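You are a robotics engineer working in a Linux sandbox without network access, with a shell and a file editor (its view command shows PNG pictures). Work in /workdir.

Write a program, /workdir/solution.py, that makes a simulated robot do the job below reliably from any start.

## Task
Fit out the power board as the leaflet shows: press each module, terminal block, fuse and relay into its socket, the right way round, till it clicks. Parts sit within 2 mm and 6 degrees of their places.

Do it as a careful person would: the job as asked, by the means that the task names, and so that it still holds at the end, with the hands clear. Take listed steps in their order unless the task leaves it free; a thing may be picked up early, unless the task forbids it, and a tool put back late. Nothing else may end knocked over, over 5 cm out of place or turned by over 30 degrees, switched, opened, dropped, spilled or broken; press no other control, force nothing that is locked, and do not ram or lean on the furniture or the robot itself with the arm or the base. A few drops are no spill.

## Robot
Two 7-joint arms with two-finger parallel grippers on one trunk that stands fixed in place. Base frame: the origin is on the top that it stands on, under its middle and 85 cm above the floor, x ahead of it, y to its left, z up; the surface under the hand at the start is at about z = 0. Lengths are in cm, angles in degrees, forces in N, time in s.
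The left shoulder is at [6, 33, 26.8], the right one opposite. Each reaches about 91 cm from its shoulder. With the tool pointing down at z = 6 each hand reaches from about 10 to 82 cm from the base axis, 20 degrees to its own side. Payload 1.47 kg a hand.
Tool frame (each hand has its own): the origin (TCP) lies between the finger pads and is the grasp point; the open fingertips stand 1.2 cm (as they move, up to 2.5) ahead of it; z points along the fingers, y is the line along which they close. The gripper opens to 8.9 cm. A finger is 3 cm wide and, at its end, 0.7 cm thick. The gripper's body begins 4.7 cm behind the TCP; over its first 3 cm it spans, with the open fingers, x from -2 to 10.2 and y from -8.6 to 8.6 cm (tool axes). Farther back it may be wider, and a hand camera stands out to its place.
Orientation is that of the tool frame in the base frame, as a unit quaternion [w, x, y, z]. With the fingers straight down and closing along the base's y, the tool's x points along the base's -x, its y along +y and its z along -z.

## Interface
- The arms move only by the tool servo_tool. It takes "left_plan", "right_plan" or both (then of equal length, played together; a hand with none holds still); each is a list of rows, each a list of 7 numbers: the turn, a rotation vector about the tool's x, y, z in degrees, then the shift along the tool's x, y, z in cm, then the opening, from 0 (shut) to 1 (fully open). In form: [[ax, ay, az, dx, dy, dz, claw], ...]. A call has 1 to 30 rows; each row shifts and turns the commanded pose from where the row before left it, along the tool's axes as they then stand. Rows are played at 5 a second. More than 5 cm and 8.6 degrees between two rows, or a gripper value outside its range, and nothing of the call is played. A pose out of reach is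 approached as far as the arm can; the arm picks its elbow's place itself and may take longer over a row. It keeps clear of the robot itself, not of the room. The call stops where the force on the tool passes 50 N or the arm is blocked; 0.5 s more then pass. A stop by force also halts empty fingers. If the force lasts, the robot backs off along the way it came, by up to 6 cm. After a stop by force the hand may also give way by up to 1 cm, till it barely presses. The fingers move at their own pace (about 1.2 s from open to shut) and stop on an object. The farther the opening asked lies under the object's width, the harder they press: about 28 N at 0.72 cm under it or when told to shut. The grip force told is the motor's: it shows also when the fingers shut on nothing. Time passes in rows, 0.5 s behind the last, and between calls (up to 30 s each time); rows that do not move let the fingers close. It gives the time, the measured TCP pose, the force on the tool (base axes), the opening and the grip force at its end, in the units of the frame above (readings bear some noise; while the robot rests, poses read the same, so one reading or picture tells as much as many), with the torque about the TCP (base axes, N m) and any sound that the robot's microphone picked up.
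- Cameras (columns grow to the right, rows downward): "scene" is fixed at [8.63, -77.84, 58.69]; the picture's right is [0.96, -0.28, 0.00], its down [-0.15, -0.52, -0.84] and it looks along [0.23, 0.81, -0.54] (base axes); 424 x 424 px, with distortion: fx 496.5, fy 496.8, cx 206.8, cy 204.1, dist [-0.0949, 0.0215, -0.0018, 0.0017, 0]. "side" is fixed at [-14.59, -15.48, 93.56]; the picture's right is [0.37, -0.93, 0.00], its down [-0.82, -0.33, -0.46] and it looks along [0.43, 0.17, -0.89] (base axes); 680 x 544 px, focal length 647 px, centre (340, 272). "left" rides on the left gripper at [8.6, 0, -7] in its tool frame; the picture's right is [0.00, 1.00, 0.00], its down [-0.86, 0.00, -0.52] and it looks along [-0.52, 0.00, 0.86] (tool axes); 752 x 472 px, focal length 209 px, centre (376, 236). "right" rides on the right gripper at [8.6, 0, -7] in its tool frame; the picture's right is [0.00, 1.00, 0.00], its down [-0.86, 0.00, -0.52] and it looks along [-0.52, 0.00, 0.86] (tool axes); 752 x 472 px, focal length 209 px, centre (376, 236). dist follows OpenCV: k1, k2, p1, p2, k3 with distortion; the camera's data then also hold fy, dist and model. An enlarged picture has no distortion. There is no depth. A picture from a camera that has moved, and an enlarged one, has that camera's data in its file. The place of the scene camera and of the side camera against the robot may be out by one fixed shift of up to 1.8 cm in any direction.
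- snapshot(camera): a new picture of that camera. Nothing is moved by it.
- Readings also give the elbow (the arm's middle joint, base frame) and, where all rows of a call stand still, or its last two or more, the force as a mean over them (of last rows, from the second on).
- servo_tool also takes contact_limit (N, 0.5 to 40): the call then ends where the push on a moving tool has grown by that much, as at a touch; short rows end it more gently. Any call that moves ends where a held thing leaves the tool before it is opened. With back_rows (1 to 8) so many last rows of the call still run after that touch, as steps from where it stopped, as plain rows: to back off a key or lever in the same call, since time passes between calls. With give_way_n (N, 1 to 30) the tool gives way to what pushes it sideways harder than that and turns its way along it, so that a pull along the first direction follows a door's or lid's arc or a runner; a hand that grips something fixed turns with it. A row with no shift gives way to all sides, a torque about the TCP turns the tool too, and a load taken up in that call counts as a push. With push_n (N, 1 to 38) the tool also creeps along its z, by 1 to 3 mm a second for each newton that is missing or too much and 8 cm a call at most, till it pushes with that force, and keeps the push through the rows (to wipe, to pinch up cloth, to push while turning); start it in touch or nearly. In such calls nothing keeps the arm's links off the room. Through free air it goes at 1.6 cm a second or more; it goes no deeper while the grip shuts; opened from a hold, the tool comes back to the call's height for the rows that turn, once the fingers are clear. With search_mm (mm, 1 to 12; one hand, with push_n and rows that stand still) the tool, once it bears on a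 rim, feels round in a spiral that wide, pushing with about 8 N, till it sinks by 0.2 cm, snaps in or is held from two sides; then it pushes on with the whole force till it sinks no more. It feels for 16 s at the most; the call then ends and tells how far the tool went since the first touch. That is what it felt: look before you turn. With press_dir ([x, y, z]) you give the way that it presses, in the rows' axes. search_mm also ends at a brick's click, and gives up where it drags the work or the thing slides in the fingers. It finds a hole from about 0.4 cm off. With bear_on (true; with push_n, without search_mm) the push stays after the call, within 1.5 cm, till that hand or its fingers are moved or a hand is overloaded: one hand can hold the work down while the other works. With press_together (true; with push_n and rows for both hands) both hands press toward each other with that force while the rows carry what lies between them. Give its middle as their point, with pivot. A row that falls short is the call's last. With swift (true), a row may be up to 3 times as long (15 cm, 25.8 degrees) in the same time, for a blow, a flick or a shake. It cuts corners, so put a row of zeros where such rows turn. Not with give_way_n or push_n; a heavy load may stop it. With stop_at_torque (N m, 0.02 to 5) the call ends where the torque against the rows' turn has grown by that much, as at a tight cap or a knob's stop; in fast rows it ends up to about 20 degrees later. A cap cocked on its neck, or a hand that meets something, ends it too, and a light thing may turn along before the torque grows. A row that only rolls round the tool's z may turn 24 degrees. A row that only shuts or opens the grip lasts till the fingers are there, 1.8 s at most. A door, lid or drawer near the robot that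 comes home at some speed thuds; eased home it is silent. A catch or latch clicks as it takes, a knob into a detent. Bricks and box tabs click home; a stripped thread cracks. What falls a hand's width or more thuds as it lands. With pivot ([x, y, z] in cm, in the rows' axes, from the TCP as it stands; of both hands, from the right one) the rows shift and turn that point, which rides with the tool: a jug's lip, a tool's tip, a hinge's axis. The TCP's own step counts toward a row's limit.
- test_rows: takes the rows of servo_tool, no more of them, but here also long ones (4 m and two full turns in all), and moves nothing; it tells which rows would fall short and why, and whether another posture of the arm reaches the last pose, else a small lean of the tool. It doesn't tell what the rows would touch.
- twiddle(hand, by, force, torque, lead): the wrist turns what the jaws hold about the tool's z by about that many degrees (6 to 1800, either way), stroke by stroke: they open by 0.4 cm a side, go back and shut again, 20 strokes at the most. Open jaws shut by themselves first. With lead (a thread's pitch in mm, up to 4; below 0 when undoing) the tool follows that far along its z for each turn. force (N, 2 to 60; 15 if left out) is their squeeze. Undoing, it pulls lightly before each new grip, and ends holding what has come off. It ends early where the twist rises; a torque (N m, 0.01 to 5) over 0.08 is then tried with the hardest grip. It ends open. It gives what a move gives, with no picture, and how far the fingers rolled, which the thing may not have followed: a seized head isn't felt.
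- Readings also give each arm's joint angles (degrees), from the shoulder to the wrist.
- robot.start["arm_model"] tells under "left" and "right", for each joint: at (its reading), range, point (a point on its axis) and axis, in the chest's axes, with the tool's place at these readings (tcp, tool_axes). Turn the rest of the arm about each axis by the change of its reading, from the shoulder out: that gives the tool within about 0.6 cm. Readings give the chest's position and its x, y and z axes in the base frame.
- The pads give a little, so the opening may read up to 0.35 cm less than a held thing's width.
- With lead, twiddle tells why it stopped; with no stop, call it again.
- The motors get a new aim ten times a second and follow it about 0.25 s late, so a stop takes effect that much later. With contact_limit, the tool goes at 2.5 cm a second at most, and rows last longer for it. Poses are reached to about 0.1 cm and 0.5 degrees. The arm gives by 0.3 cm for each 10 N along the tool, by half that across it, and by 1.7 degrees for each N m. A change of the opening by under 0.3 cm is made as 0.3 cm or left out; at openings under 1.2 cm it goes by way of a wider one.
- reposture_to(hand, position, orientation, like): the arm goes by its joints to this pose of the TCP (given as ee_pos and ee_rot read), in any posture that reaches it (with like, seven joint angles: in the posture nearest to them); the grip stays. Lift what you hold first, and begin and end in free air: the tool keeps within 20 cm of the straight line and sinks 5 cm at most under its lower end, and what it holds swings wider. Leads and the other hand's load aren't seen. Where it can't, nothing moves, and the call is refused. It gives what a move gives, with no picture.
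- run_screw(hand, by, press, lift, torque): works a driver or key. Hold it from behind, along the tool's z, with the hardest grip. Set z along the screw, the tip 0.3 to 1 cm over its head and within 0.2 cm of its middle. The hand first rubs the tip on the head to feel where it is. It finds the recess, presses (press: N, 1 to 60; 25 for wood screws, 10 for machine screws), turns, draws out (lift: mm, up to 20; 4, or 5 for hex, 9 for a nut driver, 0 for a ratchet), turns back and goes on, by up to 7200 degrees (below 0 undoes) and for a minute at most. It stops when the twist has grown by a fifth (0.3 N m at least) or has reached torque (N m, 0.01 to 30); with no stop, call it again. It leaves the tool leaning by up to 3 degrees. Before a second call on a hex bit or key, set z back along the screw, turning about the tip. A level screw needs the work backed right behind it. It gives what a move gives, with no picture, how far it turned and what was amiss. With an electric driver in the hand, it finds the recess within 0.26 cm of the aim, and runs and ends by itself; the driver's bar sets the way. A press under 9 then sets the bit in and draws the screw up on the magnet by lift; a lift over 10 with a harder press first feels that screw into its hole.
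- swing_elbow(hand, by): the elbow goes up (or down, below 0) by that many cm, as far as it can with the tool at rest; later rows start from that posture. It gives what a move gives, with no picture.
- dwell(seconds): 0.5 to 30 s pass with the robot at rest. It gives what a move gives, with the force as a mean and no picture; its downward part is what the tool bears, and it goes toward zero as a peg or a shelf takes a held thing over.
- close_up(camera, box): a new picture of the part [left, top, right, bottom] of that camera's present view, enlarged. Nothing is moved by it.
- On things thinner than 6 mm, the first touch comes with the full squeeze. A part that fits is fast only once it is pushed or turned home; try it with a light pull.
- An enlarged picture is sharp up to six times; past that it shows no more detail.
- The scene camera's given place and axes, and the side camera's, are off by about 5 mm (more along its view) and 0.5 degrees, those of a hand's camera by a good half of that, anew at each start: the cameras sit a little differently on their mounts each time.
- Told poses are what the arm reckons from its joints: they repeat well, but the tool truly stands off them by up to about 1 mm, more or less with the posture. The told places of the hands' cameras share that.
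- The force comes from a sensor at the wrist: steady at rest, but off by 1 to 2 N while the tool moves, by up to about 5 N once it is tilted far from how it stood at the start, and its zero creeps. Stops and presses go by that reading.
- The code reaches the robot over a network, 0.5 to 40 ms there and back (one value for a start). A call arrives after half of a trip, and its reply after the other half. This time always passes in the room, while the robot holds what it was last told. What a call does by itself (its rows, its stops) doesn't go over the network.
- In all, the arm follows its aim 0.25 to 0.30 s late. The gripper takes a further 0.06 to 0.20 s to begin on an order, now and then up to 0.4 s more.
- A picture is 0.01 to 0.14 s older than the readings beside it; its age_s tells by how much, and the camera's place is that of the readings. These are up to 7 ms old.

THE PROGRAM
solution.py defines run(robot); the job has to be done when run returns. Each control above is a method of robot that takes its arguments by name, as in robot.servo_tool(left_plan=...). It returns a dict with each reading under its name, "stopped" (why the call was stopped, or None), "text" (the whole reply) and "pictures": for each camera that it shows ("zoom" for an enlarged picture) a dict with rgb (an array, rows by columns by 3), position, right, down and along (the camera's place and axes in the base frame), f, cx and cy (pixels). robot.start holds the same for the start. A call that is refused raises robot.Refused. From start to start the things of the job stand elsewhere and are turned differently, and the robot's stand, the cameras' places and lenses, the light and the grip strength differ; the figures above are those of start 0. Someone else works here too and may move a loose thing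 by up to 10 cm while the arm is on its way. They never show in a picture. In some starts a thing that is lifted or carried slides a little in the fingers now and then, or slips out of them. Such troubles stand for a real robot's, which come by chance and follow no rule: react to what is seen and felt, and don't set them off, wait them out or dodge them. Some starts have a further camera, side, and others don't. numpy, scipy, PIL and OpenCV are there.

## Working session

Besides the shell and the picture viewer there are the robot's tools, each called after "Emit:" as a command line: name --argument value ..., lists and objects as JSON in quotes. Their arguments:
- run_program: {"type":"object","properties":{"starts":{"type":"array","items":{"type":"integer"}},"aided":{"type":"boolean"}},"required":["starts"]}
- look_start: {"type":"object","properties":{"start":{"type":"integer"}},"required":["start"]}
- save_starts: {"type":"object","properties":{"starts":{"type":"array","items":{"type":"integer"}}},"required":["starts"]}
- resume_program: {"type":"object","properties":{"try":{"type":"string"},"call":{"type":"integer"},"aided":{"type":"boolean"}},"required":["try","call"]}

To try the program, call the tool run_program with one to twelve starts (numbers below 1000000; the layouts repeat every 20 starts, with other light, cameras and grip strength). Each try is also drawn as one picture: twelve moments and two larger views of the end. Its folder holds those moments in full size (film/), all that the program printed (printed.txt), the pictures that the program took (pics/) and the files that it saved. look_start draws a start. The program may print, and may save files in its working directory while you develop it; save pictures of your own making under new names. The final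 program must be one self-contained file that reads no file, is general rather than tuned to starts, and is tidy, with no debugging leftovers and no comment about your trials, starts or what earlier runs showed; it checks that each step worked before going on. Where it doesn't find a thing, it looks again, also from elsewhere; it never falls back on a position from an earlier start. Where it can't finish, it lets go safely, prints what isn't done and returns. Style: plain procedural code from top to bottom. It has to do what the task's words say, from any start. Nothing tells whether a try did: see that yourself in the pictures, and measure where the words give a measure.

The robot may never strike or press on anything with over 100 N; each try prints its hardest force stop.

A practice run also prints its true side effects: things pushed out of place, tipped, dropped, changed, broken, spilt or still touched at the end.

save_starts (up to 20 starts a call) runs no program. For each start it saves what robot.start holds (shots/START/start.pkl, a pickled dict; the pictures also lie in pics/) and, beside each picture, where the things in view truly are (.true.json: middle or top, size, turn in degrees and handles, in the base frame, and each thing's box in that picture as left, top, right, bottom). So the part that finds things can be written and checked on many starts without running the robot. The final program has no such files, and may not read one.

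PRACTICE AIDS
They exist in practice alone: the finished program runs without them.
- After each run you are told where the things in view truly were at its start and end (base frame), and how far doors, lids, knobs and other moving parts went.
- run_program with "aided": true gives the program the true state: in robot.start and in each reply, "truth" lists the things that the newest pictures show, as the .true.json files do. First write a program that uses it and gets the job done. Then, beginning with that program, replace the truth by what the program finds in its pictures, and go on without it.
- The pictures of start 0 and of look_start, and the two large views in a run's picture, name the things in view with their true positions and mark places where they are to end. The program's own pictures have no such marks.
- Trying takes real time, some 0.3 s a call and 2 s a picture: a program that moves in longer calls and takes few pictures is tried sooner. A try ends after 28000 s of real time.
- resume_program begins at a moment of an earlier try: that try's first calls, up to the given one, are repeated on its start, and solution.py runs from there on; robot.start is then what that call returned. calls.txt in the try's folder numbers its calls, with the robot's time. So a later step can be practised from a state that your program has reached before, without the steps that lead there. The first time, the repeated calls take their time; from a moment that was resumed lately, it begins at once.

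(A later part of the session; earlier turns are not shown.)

```bash
cd /workdir && cat src/h_search.py src/i_find.py
```

```text
# ---------------------------------------------------------------- working out a part's pose from pictures

MAP_SCALE, MAP_HALF, BINS = 24, 4.5, 12
MAP_SIZE = int(2 * MAP_HALF * MAP_SCALE)
SQUARE_TURNS = Rotation.create_group("O").as_matrix()
SIGHTS = np.array([[np.cos(2.39996 * k) * np.sqrt(1 - z * z), np.sin(2.39996 * k) * np.sqrt(1 - z * z), z]
                   for k, z in enumerate(np.linspace(-0.997, 0.997, 300))])


def describe(name, blocks, paint, handles, cut, top, overlap=0.0):
    """All that is known beforehand about one kind of part.

    handles are the boxes by which it can be gripped, each with the axis that the fingers close along. When it passes from
    hand to hand, the second hand gets what is above the height cut. top is the height at which it is pressed from above.
    overlap is how far the fingertips can reach down beside its socket.
    """
    model = build_model(blocks)
    low, high = model.low.min(0), model.high.max(0)
    corners = np.array([[(b.low, b.high)[side][axis] for axis, side in enumerate(sides)]
                        for b in blocks for sides in itertools.product((0, 1), repeat=3)])
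    hull, middle, body = ConvexHull(corners), (low + high) / 2, (model.low[0] + model.high[0]) / 2
    normals, offsets = hull.equations[:, :3], hull.equations[:, 3]
    feet = body - normals * (normals @ body + offsets)[:, None]
    return Record(name=name, blocks=blocks, model=model, solids=solids_of(blocks), paint=paint, middle=middle, body=body, pins=-low[2],
                  corners=corners[hull.vertices], radius=np.linalg.norm(corners - middle, axis=1).max(), templates=None,
                  rests_on=normals[(feet @ normals.T + offsets).max(1) < 1e-3], handles=handles, cut=cut, top=top, overlap=overlap,
                  either_way="fuse" in name)


def paint_evidence(image):
    """For each pixel and paint, from -1 to 1, how much the pixel's colour speaks for that paint rather than for the bench."""
    tint, level = chroma(image), image.mean(-1)
    strength = np.linalg.norm(tint, axis=-1)
    shade = np.log((level + 6) / (np.percentile(level, 70) + 6))
    plain = np.clip(1.6 - strength / 0.2, -1, 0)
    layers = []
    for name, colour in PAINTS.items():
        wanted = chroma(np.array(colour, float))
        if name in ("black", "hole"):
            layers.append(np.clip(-0.5 - 0.8 * shade, -0.5, 0.5) + plain)
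        elif name == "white":
            layers.append(np.clip(0.6 + shade, -1, 0.4) + plain)
        elif np.linalg.norm(wanted) < 0.1:
            layers.append(plain)
        else:
            along = tint @ unit(wanted)
            astray = np.sqrt(np.maximum(strength ** 2 - along ** 2, 0))
            layers.append(np.clip((along - 1.3 * astray) / np.linalg.norm(wanted) * 5 - (2.5 if name == "yellow" else 1.6), -1, 1))
    return np.array(layers, np.float32)


def edge_evidence(image):
    """For each pixel and direction, from 0 to 1, how clearly an edge runs that way."""
    logged = np.log(image + 8)
    dx, dy = (cv2.Sobel(logged, cv2.CV_32F, k, 1 - k, scale=1 / 8) for k in (1, 0))
    angles = np.arange(BINS, dtype=np.float32) * np.pi / BINS
    slopes = np.array([abs(dy * np.cos(a) - dx * np.sin(a)).max(-1) for a in angles])
    steepest = slopes.max(0) + 1e-6
    return steepest ** 2 / (steepest ** 2 + max(0.03, 3 * np.median(steepest)) ** 2) * (slopes / steepest) ** 10


def evidence_about(view, target):
    """A view turned to face target, with its evidence for edges and paints in three degrees of sharpness."""
    origin = view.eye[:3, 3]
    distance, ahead = np.linalg.norm(target - origin), unit(target - origin)
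    right = unit(np.cross(view.eye[:3, 1], ahead))
    lens = Record(eye=pose(np.array([right, np.cross(ahead, right), ahead]).T, origin), f=MAP_SCALE * distance,
                  centre=np.full(2, MAP_SIZE / 2), view=view)
    steps = np.arange(2 * MAP_SIZE) / 2 - 0.25
    points = origin + distance * rays(lens, np.stack(np.meshgrid(steps, steps), -1))
    lens.image = cv2.resize(sample(view.image, project(view, points)[0]), (MAP_SIZE, MAP_SIZE), interpolation=cv2.INTER_AREA)
    edges, paints = edge_evidence(lens.image), paint_evidence(lens.image)
    lens.maps = []
    for slack in (5, 2, 0.8):
        disc = cv2.getStructuringElement(cv2.MORPH_ELLIPSE, (2 * int(slack) + 1,) * 2)
        spread = np.array([cv2.GaussianBlur(cv2.dilate(layer, disc), (0, 0), 0.7 * slack) for layer in edges])
        blurred = np.array([cv2.GaussianBlur(layer, (0, 0), 0.6 * slack) for layer in paints])
        maps = np.concatenate([spread - 0.25 - 0.5 * spread.mean(0), blurred])
        maps[:, [0, -1]] = maps[:, :, [0, -1]] = -0.3
        lens.maps.append(maps.astype(np.float32))
    return lens


def template(kind, eye, count=None):
    """Points on a part as seen from eye: place, way along the edge (none inside a face), paint and weight."""
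    point, along, _, inner, _ = silhouette(kind.model, eye)
    ahead = unit(kind.middle - eye)
    length = 0.12 * np.linalg.norm(np.cross(along, ahead), axis=1) * np.where(inner == PAINT_INDEX["gold"], 0.3, 1)
    right = unit(np.cross(ahead, [0.3, 0.5, 0.8]))
    steps = np.linspace(-kind.radius, kind.radius, 26 if count else 60)
    sight = kind.middle - eye + (steps[:, None, None] * right + steps[:, None] * np.cross(ahead, right)).reshape(-1, 3)
    box, reach = first_hit(kind.model, eye, sight)
    met = box >= 0
    area = np.full(met.sum(), (steps[1] - steps[0]) ** 2 * 1.4)
    rows = [np.c_[point, along, inner, length], np.c_[eye + sight[met] * reach[met, None], 0 * sight[met], kind.model.paint[box[met]], area]]
    if count:
        for k, some in enumerate(rows):
            total = some[:, 7].cumsum()
            rows[k] = some[np.searchsorted(total, (np.arange(count) + 0.5) / count * total[-1])]
            rows[k][:, 7] = total[-1] / count
    return np.concatenate(rows).astype(np.float32)


def match(lens, sharpness, rows, turns, origins):
    """What each template row adds to the score, for many poses at once."""
    axes = (turns.transpose(0, 2, 1) @ lens.eye[:3, :3]).astype(np.float32)
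    q = rows[..., :3] @ axes + ((origins - lens.eye[:3, 3]) @ lens.eye[:3, :3]).astype(np.float32)[:, None]
    way = rows[..., 3:6] @ axes
    column, row = (np.clip(np.float32(lens.f) * q[..., k] / q[..., 2] + (MAP_SIZE / 2 + 0.5), 0, MAP_SIZE - 1).astype(np.int32) for k in (0, 1))
    direction = (np.arctan2(way[..., 1], way[..., 0]) * (BINS / np.pi) + (BINS + 0.5)).astype(np.int32) % BINS
    layer = np.where(rows[..., 3:6].any(-1), direction, BINS + rows[..., 6].astype(np.int32))
    return lens.maps[sharpness].ravel()[(layer * MAP_SIZE + row) * MAP_SIZE + column] * rows[..., 7]


def rough_scores(kind, lenses, sharpness, turns, middles):
    if kind.templates is None:
        kind.templates = np.array([template(kind, kind.middle + 22 * sight, 40) for sight in SIGHTS])
    scores = np.zeros(len(turns))
    for first in range(0, len(turns), 1000):
        some = slice(first, first + 1000)
        for lens in lenses:
            sight = np.einsum("nj,njk->nk", lens.eye[:3, 3] - middles[some], turns[some])
            rows = kind.templates[(sight @ SIGHTS.T).argmax(1)]
            scores[some] += match(lens, sharpness, rows, turns[some], middles[some] - turns[some] @ kind.middle).sum(1)
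    return scores


def shown_rows(kind, lens, T):
    rows = template(kind, carry(inverse(T), lens.eye[:3, 3]))
    return rows[~hidden(lens.view, carry(T, rows[:, :3]))]


def exact_score(kind, lens, T):
    """How well a view bears out a pose: in all, by the edges alone, and the length of those edges."""
    rows = shown_rows(kind, lens, T)
    gains, edges = match(lens, 2, rows[None], T[None, :3, :3], T[None, :3, 3])[0], rows[:, 3:6].any(1)
    return gains.sum(), gains[edges].sum(), rows[edges, 7].sum()


def ground(cell, points):
    """The height of whatever a loose part would lie on at these points."""
    above = carry(inverse(cell.board), points * [1, 1, 0] + [0, 0, 20])
    return 20 - first_hit(GROUND, above, np.broadcast_to([0, 0, -1.0], above.shape))[1]


def climb(cell, kind, lenses, turns, middles):
    """Improves many guesses side by side, dropping the poorer ones as the evidence gets sharper."""
    for sharpness, keep, angle, step in ((0, 400, 10, 0.2), (0, 250, 8, 0.15), (0, 150, 6, 0.12), (1, 100, 5, 0.09), (1, 60, 4, 0.07),
                                         (1, 40, 3, 0.05), (1, 40, 2, 0.03)):
        best = np.argsort(-rough_scores(kind, lenses, sharpness, turns, middles))[:keep]
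        shake = cell.random.normal(size=(len(best), 16, 6)) * (np.arange(16) > 0)[:, None] * cell.random.uniform(0.3, 1.3, (len(best), 16, 1))
        turns = Rotation.from_rotvec(shake[..., :3].reshape(-1, 3) * angle, degrees=True).as_matrix() @ turns[best].repeat(16, 0)
        middles = middles[best].repeat(16, 0) + shake[..., 3:].reshape(-1, 3) * step
        scores = rough_scores(kind, lenses, sharpness, turns, middles).reshape(-1, 16)
        best = (scores.argmax(1) + 16 * np.arange(len(scores)))[np.argsort(-scores.max(1))]
        turns, middles = turns[best], middles[best]
    return [pose(rot, middle - rot @ kind.middle) for rot, middle in zip(turns, middles)]


def alike(kind, A, B):
    distance, angle = apart(A @ shift(*kind.middle), B @ shift(*kind.middle))
    return distance < 0.4 and (angle < 20 or kind.either_way and apart(A @ turn(z=180), B)[1] < 20)


def aligned(kind, view, T):
    """The view shifted by the little that its arm's reading is off, so that it shows the part at T."""
    seen, _ = fit_pose(kind.model, T, [view], (0.03, 0.03, 0.03, 0, 0, 0), (0.12, 0.08, 0.05, 0.03))
    return Record(**{**vars(view), "eye": shift(*T[:3, 3] - seen[:3, 3]) @ view.eye})


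def pose_in(cell, kind, views, target, radius):
    """The likeliest pose of a part that lies within radius of target, how well it fits, and its lead over other poses."""
    lenses = [evidence_about(view, target) for view in views]
    count = int(8000 + 8000 * radius ** 2)
    lying = np.concatenate([[np.eye(3)] * 12, SQUARE_TURNS])[cell.random.integers(36, size=count)]
    lying[::4] = Rotation.random(len(lying[::4]), random_state=cell.random).as_matrix()
    turns = about_z(cell.random.uniform(0, 360, count)) @ lying
    middles = target + cell.random.uniform(-radius, radius, (count, 3))
    middles[:, 2] = ground(cell, middles) - (turns[:, 2] @ (kind.corners - kind.middle).T).min(1)
    return best_of(cell, kind, views, lenses, distinct(kind, climb(cell, kind, lenses, turns, middles), 3))


def best_of(cell, kind, views, lenses, guesses):
    """Weighs the guesses, and the first one's look-alikes, against each other."""
    twins = [guesses[0] @ shift(*kind.body) @ pose(rot) @ shift(*-kind.body) for rot in SQUARE_TURNS]
    rivals = np.array(twins + guesses)
    rivals = distinct(kind, climb(cell, kind, lenses, rivals[:, :3, :3], rivals[:, :3, :3] @ kind.middle + rivals[:, :3, 3]), 5)
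    depth = 0.2 if len(views) > 1 else 0.03
    fits = []
    for T in rivals:
        if len(views) > 1 and not fits:
            views = [aligned(kind, view, T) for view in views]
            lenses = [evidence_about(view, carry(T, kind.middle)) for view in views]
        T = fit_pose(kind.model, T, views, (0.2, 0.2, depth, 6, 6, 6))[0]
        fits.append((*np.sum([exact_score(kind, lens, T) for lens in lenses], axis=0), T))
    score, by_edges, length, best = max(fits, key=lambda fit: fit[0])
    second = max([other for other, _, _, T in fits if not alike(kind, T, best)], default=0)
    return Record(kind=kind, pose=best, score=score, lead=score - second, merit=min(by_edges, score) / max(length, 4 * len(views)))


def track(cell, kind, views, T, spreads, axes=np.eye(3)):
    """Finds a part again close to T, and tells how well the last view shows it there.

    Each of spreads is a way in which the part may have moved, the likeliest first: how far along the axes and how much
    about them. It counts as having stayed, or as having moved in the likelier way, unless another pose is clearly better.
    """
    frame, spreads, best = pose(axes, carry(T, kind.middle)), np.array(spreads, float), None
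    lenses = [evidence_about(view, frame[:3, 3]) for view in views]
    terms = [(kind.model, view, lambda x: nudged(T, x, frame)) for view in views]
    for spread in [0 * spreads[0], *spreads]:
        x = np.zeros(6)
        for sharpness, narrowing in ((0, 1.3), (0, 0.7), (1, 0.5), (1, 0.25), (2, 0.12), (2, 0.06)) * int(spread.any()):
            tries = x + cell.random.normal(size=(500, 6)) * spread * narrowing * (np.arange(500) > 0)[:, None]
            turns = Rotation.from_rotvec(tries[:, 3:] @ axes.T, degrees=True).as_matrix() @ T[:3, :3]
            origins = frame[:3, 3] + tries[:, :3] @ axes.T - turns @ kind.middle
            scores = -0.06 * ((tries / (spread + 1e-9)) ** 2).sum(1)
            for lens in lenses:
                rows = shown_rows(kind, lens, nudged(T, x, frame))
                scores += match(lens, sharpness, rows[None, rows[:, 3:6].any(1)], turns, origins).sum(1)
            x = tries[scores.argmax()]
        found = nudged(T, fit_edges(terms, x, np.minimum(spreads.max(0), [0.03] * 3 + [1] * 3), (0.06, 0.04, 0.03, 0.015))[0], frame)
        _, by_edges, length = np.array([exact_score(kind, lens, found) for lens in lenses]).T
        if best is None or by_edges.sum() > best[0] + 0.12 + 0.09 * abs(best[0]):
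            best = by_edges.sum(), found, by_edges[-1] / max(length[-1], 2)
    return best[1:]


def distinct(kind, poses, count):
    kept = []
    for T in poses:
        if len(kept) < count and not any(alike(kind, T, other) for other in kept):
            kept.append(T)
    return kept


GROUND = build_model([block(150, 150, (-9, TABLE), "bench", edges=False), block(9.1, 25, (-9, MAT_TOP), "bench", edges=False),
                      block(about(-4.8, 0.3), about(17.8, 6.3), (-9, FOAM_TOP - 0.65), "bench", edges=False),
                      block(5.9, 9.2, (-9, 0), "bench")], 3)
COVER = build_model([block(9.0, 24.9, (-9, MAT_TOP - 0.15), "bench"), block(about(-4.8, 0.75), about(17.8, 6.25), (-9, FOAM_TOP - 0.05), "bench")], 9)
CONTROLLER = describe("controller module", controller_blocks(), "blue",
                      [(1, block(1.9, 0.905, (0, 0.41), None)), (0, block((-2.07, 2.15), 0.9, (0.25, 0.45), None))], -0.1, 0.525, 0.18)
DRIVER = describe("driver module", driver_blocks(), "purple",
                  [(0, block(0.455, 0.45, (0.5, 1.4), None)), (1, block(0.455, 0.45, (0.5, 1.4), None)),
                   (0, block(1.185, 0.785, (0.25, 0.41), None)), (1, block(1.0, 0.785, (0.2, 0.41), None))], 0.82, 1.4)
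TERMINALS = {poles: describe(f"{size} terminal block", terminal_blocks(poles), "green",
                             [(axis, terminal_blocks(poles)[0]) for axis in (0, 1)], 0.6, 1.21) for poles, size in ((4, "large"), (2, "small"))}
FUSES = {colour: describe(f"{colour} blade fuse", fuse_blocks(colour), colour,
                          [(0, block(0.25, 0.93, (0, 1.235), None)), (1, block(0.22, 0.93, (0, 1.235), None))], 0.78, 1.235) for colour in FUSE_SEATS}
RELAY = describe("plug-in relay", relay_blocks(), "black", [(axis, relay_blocks()[0]) for axis in (0, 1)], 1.3, 2.49)
KINDS = [CONTROLLER, DRIVER, *TERMINALS.values(), *FUSES.values(), RELAY]


def parts_list():
    """What goes where, in the leaflet's order."""
    places = [(CONTROLLER, CONTROLLER_SEAT), (DRIVER, DRIVER_SEAT)] + [(TERMINALS[poles], TERMINAL_SEATS[poles]) for poles in TERMINALS]
    places += [(FUSES[colour], seat) for colour, seat in FUSE_SEATS.items()] + [(RELAY, seat) for seat in RELAY_SEATS]
    return [Record(kind=kind, seat=shift(*seat), fitted=False, shifted=False) for kind, seat in places]


# ---------------------------------------------------------------- finding the parts

LOOK_ALIKES = {"black": ("hole",), "yellow": ("gold",)}


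def patches(cell, view, paint):
    """Places where a picture from above shows a patch of this paint that is no part of the board or the bench."""
    image = cv2.resize(view.image, None, fx=1 / 3, fy=1 / 3, interpolation=cv2.INTER_AREA)
    origin = view.eye[:3, 3]
    sight = rays(view, 3 * np.stack(np.meshgrid(*map(np.arange, image.shape[1::-1])), -1) + 1)
    scale = view.f / 3 / origin[2]
    known = np.full(image.shape[:2], -1)
    for model, T in [(BOARD, cell.board)] + [(part.kind.model, cell.board @ part.seat) for part in cell.parts if part.fitted]:
        box = first_hit(model, carry(inverse(T), origin), sight.reshape(-1, 3) @ T[:3, :3])[0].reshape(known.shape)
        known = np.where(box >= 0, model.paint[box], known)
    own = np.isin(known, [PAINT_INDEX[name] for name in (paint, *LOOK_ALIKES.get(paint, ()))])
    level = np.log(image.mean(-1) + 6)
    ring = [np.array([[1, 0, 3.2 * scale * np.cos(a)], [0, 1, 3.2 * scale * np.sin(a)]]) for a in np.arange(12) * np.pi / 6]
    around = np.sort([cv2.warpAffine(cv2.blur(level, (5, 5)), way, level.shape[::-1], borderMode=cv2.BORDER_REPLICATE) for way in ring], axis=0)
    if paint == "black":
        evidence = np.clip(around[4] - level - 0.2, 0, 2) ** 2 * (np.linalg.norm(chroma(image), axis=-1) < 0.3)
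    else:
        evidence = np.clip(paint_evidence(image)[PAINT_INDEX[paint]] + 0.3, 0, 1)
    if paint == "green":
        evidence[(cv2.dilate((known >= 0).astype(np.uint8), np.ones((7, 7))) > 0) & (level < around[6] + 0.25)] = 0
    evidence[cv2.dilate(own.astype(np.uint8), np.ones((5, 5))) > 0] = 0
    smooth = cv2.GaussianBlur(evidence.astype(np.float32), (0, 0), (1.0 if paint == "black" else 0.6) * scale)
    rows, columns = np.nonzero((smooth == cv2.dilate(smooth, np.ones((int(2.5 * scale) | 1,) * 2))) & (smooth > 0.07))
    found = []
    for row, column in sorted(zip(rows, columns), key=lambda place: -smooth[place]):
        way = sight[row, column] / sight[row, column, 2]
        place = origin + way * (1.5 - origin[2])
        place = origin + way * (ground(cell, place[None])[0] + (2.0 if paint == "black" else 0.7) - origin[2])
        line = np.c_[origin + way * (np.arange(3.5, 20)[:, None] - origin[2]), np.zeros(17)]
        if place[0] > -4 and gaps(line, np.concatenate([cell.bench, cell.stand])).min() > 0 and not hidden(view, place[None] + [0, 0, 0.5])[0]:
            found.append(place)
    return found[:5]


def middle_of(thing):
    return carry(thing.pose, thing.kind.middle)


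def on_board(cell, place):
    x, y, _ = carry(inverse(cell.board), place)
    return abs(x) < 6.2 and abs(y) < 9.5


def bench_view(cell, arm, target, half):
    view = look(cell, arm, target, half)
    view.blockers.append((COVER, cell.board))
    return view


def wanted(cell, kind):
    return sum(part.kind is kind and not part.fitted for part in cell.parts)


def rank(cell, thing):
    """The board is full of things that look like parts, so what seems to lie on it comes last."""
    return thing.score * (0.4 if on_board(cell, middle_of(thing)) else 1)


def scan(cell, y, yaw, kind_on_board=None):
    """Looks down on the strip of the bench about y and notes the loose parts there."""
    arm = cell.arms[int(y > 0)]
    park(cell, arm.other)
    upright = turn(z=arm.side * yaw) @ DOWN @ turn(y=8)
    if not visit(cell, arm, [shift(x, y, 35) @ upright @ shift(*-arm.mount[:3, 3]) for x in (13 + yaw / 20, 16, 19, 23)], worst=8):
        return
    settle(cell)
    found = [thing for thing in cell.loose if abs(middle_of(thing)[1] - y) > 12]
    for x in (10, cell.board[0, 3] + 2):
        view = bench_view(cell, arm, (x, y, 0), 11.5 if yaw % 180 == 0 else 15)
        for kind in KINDS:
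            for place in patches(cell, view, kind.paint) if wanted(cell, kind) else ():
                if kind is kind_on_board or not on_board(cell, place):
                    found.append(pose_in(cell, kind, [view], place, 1.6 if kind is RELAY else 0.9))
    cell.loose = []
    for thing in sorted(found, key=lambda thing: -rank(cell, thing)):
        room = [np.linalg.norm((middle_of(thing) - middle_of(other))[:2]) - 0.7 * max(thing.kind.radius, other.kind.radius) for other in cell.loose]
        if thing.score > 2 and thing.merit > 0.05 and min(room, default=1) > 0:
            cell.loose.append(thing)


def next_viewpoint(cell, target, sights, slant):
    """Takes a camera to where it sees target from a new side. Returns its arm, or None."""
    options = []
    for arm, bearing in itertools.product(cell.arms, range(0, 360, 30)):
        sight = (turn(z=bearing) @ turn(y=-slant))[:3, :3] @ [0, 0, -1]
        line = np.c_[target - sight * np.arange(4.0, 20)[:, None], np.zeros(16)]
        novelty = min([np.degrees(np.arccos(min(sight @ other, 1))) for other in sights], default=60)
        if novelty > 25 and gaps(line, np.concatenate([cell.bench, cell.stand])).min() > 1:
            poses = viewing_poses(arm, target, bearing, slant, 20)
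            costs = [effort(arm, postures_for(arm, T), reading(cell, arm, "joint angles")).min(initial=99) for T in poses]
            options.append((min(costs) - 0.08 * min(novelty, 55) + 2 * (not parked(cell, arm.other)), arm, poses))
    for _, arm, poses in sorted(options, key=lambda option: option[0])[:8]:
        park(cell, arm.other)
        if visit(cell, arm, poses, worst=8):
            settle(cell)
            return arm
    return None


def at_rest(cell, kind, T):
    """The pose with the small errors taken out that would have the part tilt on level ground, or float over it."""
    faces = kind.rests_on @ T[:3, :3].T
    tilt = np.degrees(np.cross(faces[faces[:, 2].argmin()], [0, 0, -1]))
    middle = shift(*carry(T, kind.middle))
    for guess in ([middle @ turn(*tilt) @ inverse(middle) @ T] if faces[:, 2].min() < -0.997 else []) + [T]:
        corners = carry(guess, kind.corners)
        afloat = corners[:, 2] - ground(cell, corners)
        if abs(afloat.min()) < 0.2 and (guess is T or (afloat < afloat.min() + 0.02).sum() > 2):
            return shift(z=-afloat.min()) @ guess
    return T


def inspect(cell, thing):
    """Looks at a loose part from several sides till it is plain what it is and how it lies. Returns that, or None."""
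    cell.loose = [other for other in cell.loose if other is not thing]
    target, views, best = middle_of(thing), [], None
    for slant in (35, 35, 50, 55, 50):
        arm = next_viewpoint(cell, target, [unit(target - view.eye[:3, 3]) for view in views], slant)
        if arm is None:
            continue
        views.append(bench_view(cell, arm, target, thing.kind.radius + 1.8))
        if len(views) > 1:
            best = max((pose_in(cell, kind, views, target, 0.9) for kind in KINDS if kind.paint == thing.kind.paint and wanted(cell, kind)),
                       key=lambda found: found.score)
            if best.merit < 0.1 or best.lead > 2:
                break
    if best is None or best.merit < 0.2:
        return None
    best.pose, best.score = at_rest(cell, best.kind, best.pose), best.score / len(views)
    cell.loose.append(best)
    return best


def find(cell, part):
    """Finds a loose part of the right kind, looking first where it was last seen. Returns it with its pose, or None."""
    kind, middle = part.kind, cell.board[1, 3]
    strips = sorted(middle + np.array([-30, -11, 11, 30]), key=lambda strip: abs(strip - part.last_seen))
    plan = [(part.last_seen, 0, kind if abs(part.last_seen - middle) < 10 else None)]
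    plan += [(strip, 0, None) for strip in strips if abs(strip - part.last_seen) > 4] + [(middle, 0, kind)]
    plan += [(middle + offset, 90, kind) for offset in (0, -20, 20, -38, 38)]
    tried = []
    for strip in [None] + plan:
        if strip:
            scan(cell, *strip)
        for thing in sorted([thing for thing in cell.loose if thing.kind.paint == kind.paint],
                            key=lambda thing: (thing.kind is not kind, -rank(cell, thing)))[:3]:
            doubtful = thing.kind is not kind or thing.score < 4
            if not (doubtful and strip in [None] + plan[:4]) and all(np.linalg.norm(middle_of(thing) - place) > 1.5 for place in tried):
                tried += [middle_of(thing)] if strip else []
                found = inspect(cell, thing)
                if found and found.kind is kind:
                    part.last_seen = middle_of(found)[1]
                    return found
    return None
```

```bash
cd /workdir && cat src/j_plan.py src/k_handle.py
```

```text
# ---------------------------------------------------------------- choosing grips

LEANS = (0, 3, -3, 8, -8, 15, -15, 25, -25, 35, -35, 45, -45)


def reach_along(origins, direction, solids):
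    """How far parallel rays get before they meet one of the solids."""
    axes, half = solids[:, :9].reshape(-1, 3, 3), solids[:, 12:15] + solids[:, 15:]
    local = (origins @ axes.transpose(1, 0, 2).reshape(3, -1)).reshape(len(origins), -1, 3) - np.einsum("nj,njk->nk", solids[:, 9:12], axes)
    slope = direction @ axes
    slope = np.where(abs(slope) < 1e-9, 1e-9, slope)
    a, b = (-half - local) / slope, (half - local) / slope
    near, far = np.minimum(a, b).max(-1), np.maximum(a, b).min(-1)
    return np.where((near <= far) & (far > 0), near, np.inf).min(1)


def grips_along(handle, frame, obstacles, play):
    """The best grips on a handle with the tool turned as frame, in the part's frame. Each goes as deep as the obstacles allow."""
    low, high = np.array(handle.low), np.array(handle.high)
    closing = abs(frame[:3, 1]) > 0.5
    width = (high - low)[closing][0]
    spans = [[0.0] if shut else np.linspace(-0.5, 0.5, 17)[1::2] * size for shut, size in zip(closing, high - low)]
    face = np.array(list(itertools.product(*spans))) @ frame[:3, :3]
    frame = pose(frame[:3, :3], (low + high) / 2)
    xs = np.arange(-90, 91) * 0.05

    def room(lanes, half_width):
        starts = np.array(list(itertools.product(xs, np.outer([1, -1], width / 2 + lanes).ravel(), [-6.0])))
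        depths = reach_along(carry(frame, starts), frame[:3, 2], obstacles).reshape(len(xs), -1).min(1) - 6
        return minimum_filter1d(depths, 2 * half_width + 1)

    limit = np.minimum(room(np.linspace(0.05, play + 0.82, 6), 32), room(np.linspace(play + 1, play + 1.5, 3), 20) + 0.55)
    tips = np.minimum(limit, min(face[:, 2].max() + 0.5, face[:, 2].min() + 2.0))
    inside = np.minimum(tips[:, None] - 0.1 - face[:, 2], 1.5 - abs(face[:, 0] - xs[:, None]))
    hold = np.clip(inside / 0.4, 0, 1).mean(1) * np.prod((high - low)[~closing])
    firmness = hold / (hold + 0.12) - 0.01 * abs(xs) - 0.05 * (play < 0.5)
    best = [k for k in np.argsort(-firmness) if firmness[k] > 0.07]
    best = best[:1] + [k for k in best if abs(k - best[0]) > 10][:1]
    return [Record(pose=frame @ shift(xs[k], 0, tips[k] - fingertip(width)), width=width, opening=max(width + 2 * play, 1.3),
                   firmness=firmness[k]) for k in best]


def grips_on(kind, toward, obstacles, leans):
    """Grips that come from about the direction toward; all in the part's frame."""
    obstacles = np.concatenate([obstacles, kind.solids])
    close = [gaps(np.array([[*kind.middle, 0]]), solid[None], 9)[0] < 7 and solid[15] < 2 for solid in obstacles]
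    found = []
    for (axis, handle), lean in itertools.product(kind.handles, leans):
        closing = np.eye(3)[axis]
        if abs(toward @ closing) < 0.7:
            approach = unit(toward - toward @ closing * closing)
            frame = pose(np.array([np.cross(closing, approach), closing, approach]).T) @ turn(y=lean)
            for play in (0.6, 0.25):
                found += grips_along(handle, frame, obstacles[close], play)
    found += [Record(**{**vars(grip), "pose": grip.pose @ turn(z=180)}) for grip in found]
    return sorted(found, key=lambda grip: -grip.firmness + 0.1 * (1 - grip.pose[:3, 2] @ toward))


def fixed_solids(cell):
    return np.concatenate([cell.bench] + [placed(cell.board @ part.seat, part.kind.solids) for part in cell.parts if part.fitted])


def solids_around(cell, thing):
    """Everything on the bench but thing."""
    others = [placed(other.pose, other.kind.solids) for other in cell.loose
              if other is not thing and other.score > 4 and not on_board(cell, middle_of(other))]
    return np.concatenate([fixed_solids(cell)] + others)


def backed_off(T):
    """The place on the tool's line of approach where it is clear of all that lies on the bench."""
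    return T @ shift(z=-7.5 / max(-T[2, 2], 0.6))


def cost_at(cell, arm, T, opening, solids):
    """How awkward it is for an arm to bring its hand in to T, and the posture that it does it in."""
    shape, limits = hand_shape(round(opening, 1)), np.concatenate([solids, cell.stand, arm.other.at_rest])
    postures = postures_for(arm, T)
    postures = postures[awkwardness(arm, postures) < 9]
    if not len(postures):
        return np.inf, None
    room = min(gaps(moved(T @ shift(z=-back), shape.body), limits).min() for back in (0, 4, 8))
    if room < 0.4 or gaps(moved(T, shape.tips), cell.stand).min() < 0.3:
        return np.inf, None
    clearance = arm_gaps(arm, postures, limits)
    costs = awkwardness(arm, postures) + np.where(clearance > TRAVEL_GAP, 0.6 * (4 - clearance), np.inf)
    failures = sum(who is arm and np.all(np.less(apart(T, where), (3, 20))) for who, where in cell.failed)
    return costs.min() + 1.5 * max(0, 2 - room) + 6 * failures, postures[costs.argmin()]


def seats_of(cell, part):
    """The poses in which a part sits right: a fuse goes in either way round."""
    return [cell.board @ part.seat @ turn(z=yaw) for yaw in ((0, 180) if part.kind.either_way else (0,))]


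def cost_of_fitting(cell, arm, part, grip):
    return min(cost_at(cell, arm, seat @ grip.pose, grip.opening, fixed_solids(cell))[0] for seat in seats_of(cell, part))


def socket_solids(cell, part):
    """What the fingers meet around a part's socket, in the part's frame."""
    return placed(inverse(cell.board @ part.seat @ shift(z=part.kind.overlap - 0.1)), fixed_solids(cell))


def pickups(cell, thing, grips, count):
    """The handiest ways for either arm to take these grips on a loose part, the best first."""
    solids, found = solids_around(cell, thing), []
    for grip in grips[:600]:
        T = thing.pose @ grip.pose
        if len(found) < count and T[2, 2] < -0.6:
            for arm in cell.arms:
                cost, posture = cost_at(cell, arm, T, grip.opening, solids)
                if cost < np.inf:
                    cost += 4 * (1 + T[2, 2]) - 30 * grip.firmness
                    found.append(Record(arm=arm, grip=grip, posture=posture, cost=cost, taking=None))
    return sorted(found, key=lambda pickup: pickup.cost)


def plan_direct(cell, part, thing):
    """One hand takes the part so that it can also put it in."""
    obstacles = np.concatenate([placed(inverse(thing.pose), solids_around(cell, thing)), socket_solids(cell, part)])
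    grips = grips_on(part.kind, np.array([0, 0, -1.0]), obstacles, (0, 10, -10, 20, -20, 30, -30))
    for grip in grips:
        grip.firmness -= 1.5 * (1 + grip.pose[2, 2])
    options = pickups(cell, thing, sorted([grip for grip in grips if grip.firmness > 0.25], key=lambda grip: -grip.firmness), 16)
    for option in options:
        option.cost += cost_of_fitting(cell, option.arm, part, option.grip)
    return min((option for option in options if option.cost < np.inf), key=lambda option: option.cost, default=None)


def taking_grips(cell, part):
    """The grips with which the second hand takes a part over."""
    below = solids_of([block(9, 9, (-9, part.kind.cut), None)])
    grips = grips_on(part.kind, np.array([0, 0, -1.0]), np.concatenate([socket_solids(cell, part), below]), (0,))
    return [grip for grip in grips if grip.firmness > max(0.4, grips[0].firmness - 0.2) and abs(grip.pose[:2, 3]).max() < 0.1
            and grip.opening > grip.width + 1]


def finger_space(grip, margin):
    """The room that the fingers need to come in to a grip and to close, in the part's frame."""
    tip, blocks = max(fingertip(grip.width), fingertip(grip.opening)) + margin, []
    for side, (half, thick, back) in itertools.product((1, -1), ((1.6, 0.72, 0), (0.9, 1.4, 0.65))):
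        blocks.append(block(half + margin, (side * grip.width / 2, side * (grip.opening / 2 + thick + margin)), (tip - 9, tip - back), None))
    return solids_of(blocks, grip.pose)


def plan_meeting(cell, giver, giving, taking):
    """Where the part is to be held so that both arms get at it, and their postures there."""
    taker, arms, grips = giver.other, (giver, giver.other), (giving, taking)
    shapes = [hand_shape(round(grip.opening, 1)) for grip in grips]
    if min(gaps(moved(grips[k].pose, shapes[k].body), placed(grips[1 - k].pose, shapes[1 - k].solids)).min() for k in (0, 1)) < 0.4:
        return None
    across = unit(taking.pose[:3, 2] - giving.pose[:3, 2]) * giver.side
    up = -taking.pose[:3, 2] - giving.pose[:3, 2] + [1e-3, 2e-3, 0]
    up = unit(up - up @ across * across)
    level = pose(np.array([np.cross(across, up), across, up]))
    solids, options = surroundings(cell, giver, False), []
    for _ in range(250):
        place = cell.random.uniform((18, -22, 8), (40, 22, 26))
        T = shift(*place) @ turn(z=cell.random.uniform(-50, 50)) @ turn(*cell.random.uniform(-1, 1, 2) * (30, 45)) @ level
        if min(gaps(moved(T @ grip.pose, shape.coarse), solids).min() for grip, shape in zip(grips, shapes)) > 2:
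            costs = [awkwardness(arm, postures_for(arm, T @ grip.pose @ shift(z=-3))).min(initial=99) for arm, grip in zip(arms, grips)]
            options.append((sum(costs) + 0.15 * place[2] + 1.5 * on_board(cell, place), T))
    for cost, T in sorted(options, key=lambda option: option[0])[:8]:
        first, _ = free_postures(giver, T @ giving.pose, solids, np.zeros(7))
        if len(first):
            first = first[awkwardness(giver, first).argmin()]
            both = np.concatenate([solids, arm_solids(giver, first, giving.opening)])
            second = [free_postures(taker, T @ taking.pose @ shift(z=-back), both, np.zeros(7))[0] for back in (0, 7)]
            if cost < 22 and all(map(len, second)):
                return Record(pose=T, cost=cost, postures=(first, second[0][awkwardness(taker, second[0]).argmin()]))
    return None


def plan_handover(cell, part, thing, least_firmness):
    """One hand takes the part by its lower half, and the other takes it from there the right way up."""
    around, down, options = placed(inverse(thing.pose), solids_around(cell, thing)), -thing.pose[2, :3], []
    for taking in taking_grips(cell, part):
        grips = grips_on(part.kind, down, np.concatenate([around, finger_space(taking, 0.07)]), LEANS)
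        for option in pickups(cell, thing, [grip for grip in grips if grip.firmness > least_firmness], 12):
            spread = np.degrees(np.arccos(np.clip(option.grip.pose[:3, 2] @ taking.pose[:3, 2], -1, 1)))
            option.cost += cost_of_fitting(cell, option.arm.other, part, taking) - 15 * taking.firmness + 0.08 * max(0, spread - 100)
            option.taking = taking
            options.append(option)
    planned = []
    for option in sorted(options, key=lambda option: option.cost)[:14]:
        option.meeting = option.cost < np.inf and len(planned) < 4 and plan_meeting(cell, option.arm, option.grip, option.taking)
        planned += [option] if option.meeting else []
    return min(planned, key=lambda option: option.cost + option.meeting.cost, default=None)


def free_spots(cell, near):
    """Level places on the bench with room for the fingers all round; the roomiest and those close to near first."""
    solids, spots = np.concatenate([solids_around(cell, None), cell.stand]), []
    radii = np.arange(0.5, 10.1, 0.5)
    funnel = np.array([[(r * np.cos(a), r * np.sin(a), max(0.3, r - 4.7), 0) for a in np.arange(24) * np.pi / 12] for r in radii])
    places = carry(cell.board, [(x, y, 0) for x in np.arange(-14, 5.0) for y in np.arange(-34, 35.0) if abs(y) > 11])
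    places[:, 2] = ground(cell, places)
    for place in places[places[:, 0] > 17]:
        around = funnel + [*place, 0]
        level = abs(ground(cell, around[..., :3].reshape(-1, 3)) - place[2]).reshape(len(radii), -1) < 0.05
        room = 0.5 * np.cumprod((gaps(around, solids) > 0.25).all(1) & (level.all(1) | (radii > 3))).sum()
        if room >= 3:
            headroom = gaps(np.array([[*place + [0, 0, 14], 0]]), solids, 11)[0]
            spots.append((np.linalg.norm(place[:2] - near[:2]) - 2.5 * headroom - 25 * np.sqrt(room), place))
    return [place for _, place in sorted(spots, key=lambda spot: spot[0])]


def plan_pinch(cell, thing):
    """A way to lift a part that lies awkwardly: the fingers close level, if need be across its corners."""
    kind, solids, grips = thing.kind, solids_around(cell, thing), []
    solids = solids[[gaps(np.array([[*middle_of(thing), 0]]), solid[None], 9)[0] < 7 and solid[15] < 2 for solid in solids]]
    flattest = thing.pose[:2, abs(thing.pose[2, :3]).argmin()]
    for yaw in arctan(flattest[1], flattest[0]) + np.arange(0, 180, 10):
        level = shift(*carry(thing.pose, kind.body)) @ turn(z=yaw)
        x, y, z = carry(inverse(level) @ thing.pose, kind.corners).T
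        handle = block(0.45, (y.min(), y.max()), (z.min(), min(z.max(), 0.3)), None)
        askew = np.degrees(np.arccos(min(abs(level[:3, 1] @ thing.pose[:3, :3]).max(), 1)))
        for lean, play in itertools.product(LEANS, (0.6, 0.25)):
            for grip in grips_along(handle, DOWN @ turn(y=lean), placed(inverse(level), solids), play):
                firmness = grip.firmness - 0.006 * askew
                grips += [Record(**{**vars(grip), "pose": inverse(thing.pose) @ level @ grip.pose @ turn(z=flip), "firmness": firmness})
                          for flip in (0, 180) if grip.firmness > 0.2]
    return next(iter(pickups(cell, thing, sorted(grips, key=lambda grip: -grip.firmness), 16)), None)


# ---------------------------------------------------------------- picking up, putting down and passing from hand to hand

def held(cell, arm):
    return tool(cell, arm) @ arm.load.in_hand


def view_of(cell, arm, kind, T, covers=(), shadowless=False):
    """A close picture of the part at T, taken at rest."""
    settle(cell)
    view = bench_view(cell, arm, carry(T, kind.middle), kind.radius + 1.0)
    view.blockers += covers
    view.shadowless = shadowless
    return view


def close_in(cell, arm, kind, T, grip, covers=()):
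    """Looks at the part, comes closer, looks again, and lines the open fingers up just short of it. Returns its pose."""
    views = []
    short = fingertip(grip.width) - carry(inverse(grip.pose), kind.corners)[:, 2].min() + 0.5
    for last in (False, True):
        views.append(view_of(cell, arm, kind, T, covers, bool(covers)))
        T, merit = track(cell, kind, views, T, [(0.2, 0.2, 0.2, 0, 0, 0)])
        if merit < 0.15:
            raise Setback(f"the {kind.name} is no longer where it was")
        move(cell, arm, T @ grip.pose @ shift(z=-short - 0.4 * (not last)), 1.5, contact_limit=6)
    return T


def grasp(cell, arm, kind, T, grip):
    """Slides the fingers over the part and shuts them. A grip that reaches down to the bench goes by touch."""
    goal = T @ grip.pose
    tips = carry(goal, [(x, y * grip.opening / 2, fingertip(grip.width)) for x in (-1.6, 1.6) for y in (-1, 1)])
    by_touch = (tips[:, 2] - ground(cell, tips)).min() < 0.08
    stopped = glide(cell, arm, goal @ shift(z=-0.25 * by_touch), 0.3, contact_limit=3)
    if by_touch and not stopped:
        glide(cell, arm, goal @ shift(z=0.2), 0.05, contact_limit=2)
    if carry(inverse(goal), tool(cell, arm)[:3, 3])[2] < -0.3:
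        raise Setback(f"the fingers met something on their way to the {kind.name}")
    if abs(set_fingers(cell, arm, grip.width - 0.75 if grip.width > 1.2 and grip.firmness < 0.6 else 0) - grip.width) > 0.25:
        set_fingers(cell, arm, grip.opening)
        raise Setback(f"the {kind.name} did not come squarely between the fingers")
    arm.load = Record(kind=kind, grip=grip, in_hand=between_pads(inverse(tool(cell, arm)) @ T, grip))


def between_pads(in_hand, grip):
    """The part's pose in the hand once the pads have squared and centred it."""
    off = in_hand @ grip.pose
    return shift(off[0, 3], 0, off[2, 3]) @ turn(y=turn_vector(off[:3, :3])[1]) @ inverse(grip.pose)


def seen_in_hand(cell, kind, view, T):
    """Where a picture shows a part that was held at T. A part that slides between the pads is likeliest to slide down."""
    down_the_pads = (view.tool @ turn(y=arctan(-view.tool[2, 0], -view.tool[2, 2])))[:3, :3]
    return track(cell, kind, [view], T, [(0.02, 0.01, 0.4, 0, 1, 0), (0.15, 0.03, 0.3, 0.4, 6, 0.4)], down_the_pads)


def check_hold(cell, arm):
    """Looks how the part sits in the hand, in case it has slid."""
    load = arm.load
    if abs(reading(cell, arm, "opening") - load.grip.width) > 0.25:
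        raise Setback(f"the {load.kind.name} is no longer squarely between the fingers")
    view = view_of(cell, arm, load.kind, held(cell, arm), shadowless=True)
    seen, merit = seen_in_hand(cell, load.kind, view, view.tool @ load.in_hand)
    if merit < 0.02:
        raise Setback(f"the {load.kind.name} has shifted in the fingers")
    load.in_hand = inverse(view.tool) @ seen
    return view


def approach(cell, arm, T, opening, posture):
    """Brings the hand onto its line of approach to T. A place that it sets out for again and again gets less favoured."""
    park(cell, arm.other)
    set_fingers(cell, arm, opening)
    cell.failed.append((arm, T))
    if not visit(cell, arm, [backed_off(T)], posture):
        raise Setback(f"the {arm.name} arm finds no way to the part")


def pick_up(cell, thing, pickup):
    arm, grip = pickup.arm, pickup.grip
    approach(cell, arm, thing.pose @ grip.pose, grip.opening, pickup.posture)
    cell.loose = [other for other in cell.loose if other is not thing]
    grasp(cell, arm, thing.kind, close_in(cell, arm, thing.kind, thing.pose, grip), grip)
    lifted = shift(z=1.2) @ aim(cell, arm)
    move(cell, arm, lifted, 0.6)
    move(cell, arm, shift(z=-1.2) @ backed_off(lifted), 2.5)
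    check_hold(cell, arm)


def release(cell, arm, play=0.2):
    set_fingers(cell, arm, max(arm.load.grip.opening, reading(cell, arm, "opening") + 2 * play))
    arm.load = None


def open_and_leave(cell, arm, distance, play=0.2):
    release(cell, arm, play)
    move(cell, arm, aim(cell, arm) @ shift(z=-distance), 1.0, contact_limit=10)


def set_down_here(cell, arm):
    """Lowers what the hand holds till it touches, and lets go."""
    kind = arm.load.kind
    corners = carry(held(cell, arm), kind.corners)
    drop = (corners[:, 2] - ground(cell, corners)).min()
    if not glide(cell, arm, shift(z=0.8 - drop) @ aim(cell, arm), 1.5, contact_limit=4):
        glide(cell, arm, shift(z=-1.4) @ aim(cell, arm), 0.08, contact_limit=2)
    cell.loose.append(Record(kind=kind, pose=held(cell, arm), score=9))
    open_and_leave(cell, arm, 8, 0.6)


def put_down(cell, arm):
    """Sets what the hand holds down in the open."""
    load, T = arm.load, tool(cell, arm)
    axes = pose(T[:3, :3]) if T[2, 2] < -0.7 else DOWN
    park(cell, arm.other)
    for place in free_spots(cell, T[:3, 3])[:30:5]:
        poses = []
        for yaw in range(0, 360, 30):
            lying = turn(z=yaw) @ axes @ load.in_hand
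            lowest = min(carry(lying, load.kind.corners)[:, 2].min(), moved(turn(z=yaw) @ axes, hand_shape(round(arm.opening, 1)).tips)[:, 2].min())
            goal = shift(*place - carry(lying, load.kind.middle) * [1, 1, 0] - [0, 0, lowest]) @ turn(z=yaw) @ axes
            if cost_at(cell, arm, goal, arm.opening, solids_around(cell, None))[0] < 8:
                poses.append(shift(z=7.5) @ goal)
        if visit(cell, arm, poses):
            return set_down_here(cell, arm)
    raise Setback(f"the {arm.name} hand finds no place to put the {load.kind.name} down")


def push(cell, thing, stroke):
    arm = stroke.arm
    approach(cell, arm, stroke.start, 0, stroke.posture)
    seen, merit = track(cell, thing.kind, [view_of(cell, arm, thing.kind, thing.pose)], thing.pose, [(0.1, 0.1, 0.02, 0, 0, 0)])
    start = shift(*(seen - thing.pose)[:3, 3]) @ stroke.start
    cell.loose = [other for other in cell.loose if other is not thing]
    move(cell, arm, start @ shift(z=-3), 1.5, contact_limit=6)
    glide(cell, arm, start, 0.25, contact_limit=3)
    glide(cell, arm, shift(*stroke.way) @ aim(cell, arm), 0.2, contact_limit=5)
    move(cell, arm, backed_off(shift(*-0.1 * stroke.way) @ aim(cell, arm)), 1.5)


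def hand_over(cell, giver, plan):
    """The other hand takes the part with the grip that it is put in with."""
    taker, kind, taking, meeting = giver.other, giver.load.kind, plan.taking, plan.meeting
    set_fingers(cell, taker, taking.opening)
    if not visit(cell, giver, [meeting.pose @ inverse(giver.load.in_hand)], meeting.postures[0]):
        raise Setback(f"the {giver.name} arm finds no way to meet the other")
    if not visit(cell, taker, [held(cell, giver) @ taking.pose @ shift(z=-7)], meeting.postures[1]):
        raise Setback(f"the {taker.name} arm finds no way to meet the other")
    first = check_hold(cell, giver)
    covers = [(hand_shape(round(giver.opening, 1)).model, tool(cell, giver))]
    second = view_of(cell, taker, kind, held(cell, giver), covers, True)
    seen, _ = track(cell, kind, [second], held(cell, giver), [(0.15, 0.15, 0.15, 0, 0, 0)])
    between_arms = shift(*(seen - held(cell, giver))[:3, 3])
    second.eye = inverse(between_arms) @ second.eye
    squared, _ = fit_pose(kind.model, held(cell, giver), [first, second], (0.03, 0.03, 0.03, 2, 2, 2), (0.08, 0.05, 0.03, 0.015))
    grasp(cell, taker, kind, close_in(cell, taker, kind, between_arms @ squared, taking, covers), taking)
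    open_and_leave(cell, giver, 7)
    check_hold(cell, taker)
    park(cell, giver)
```

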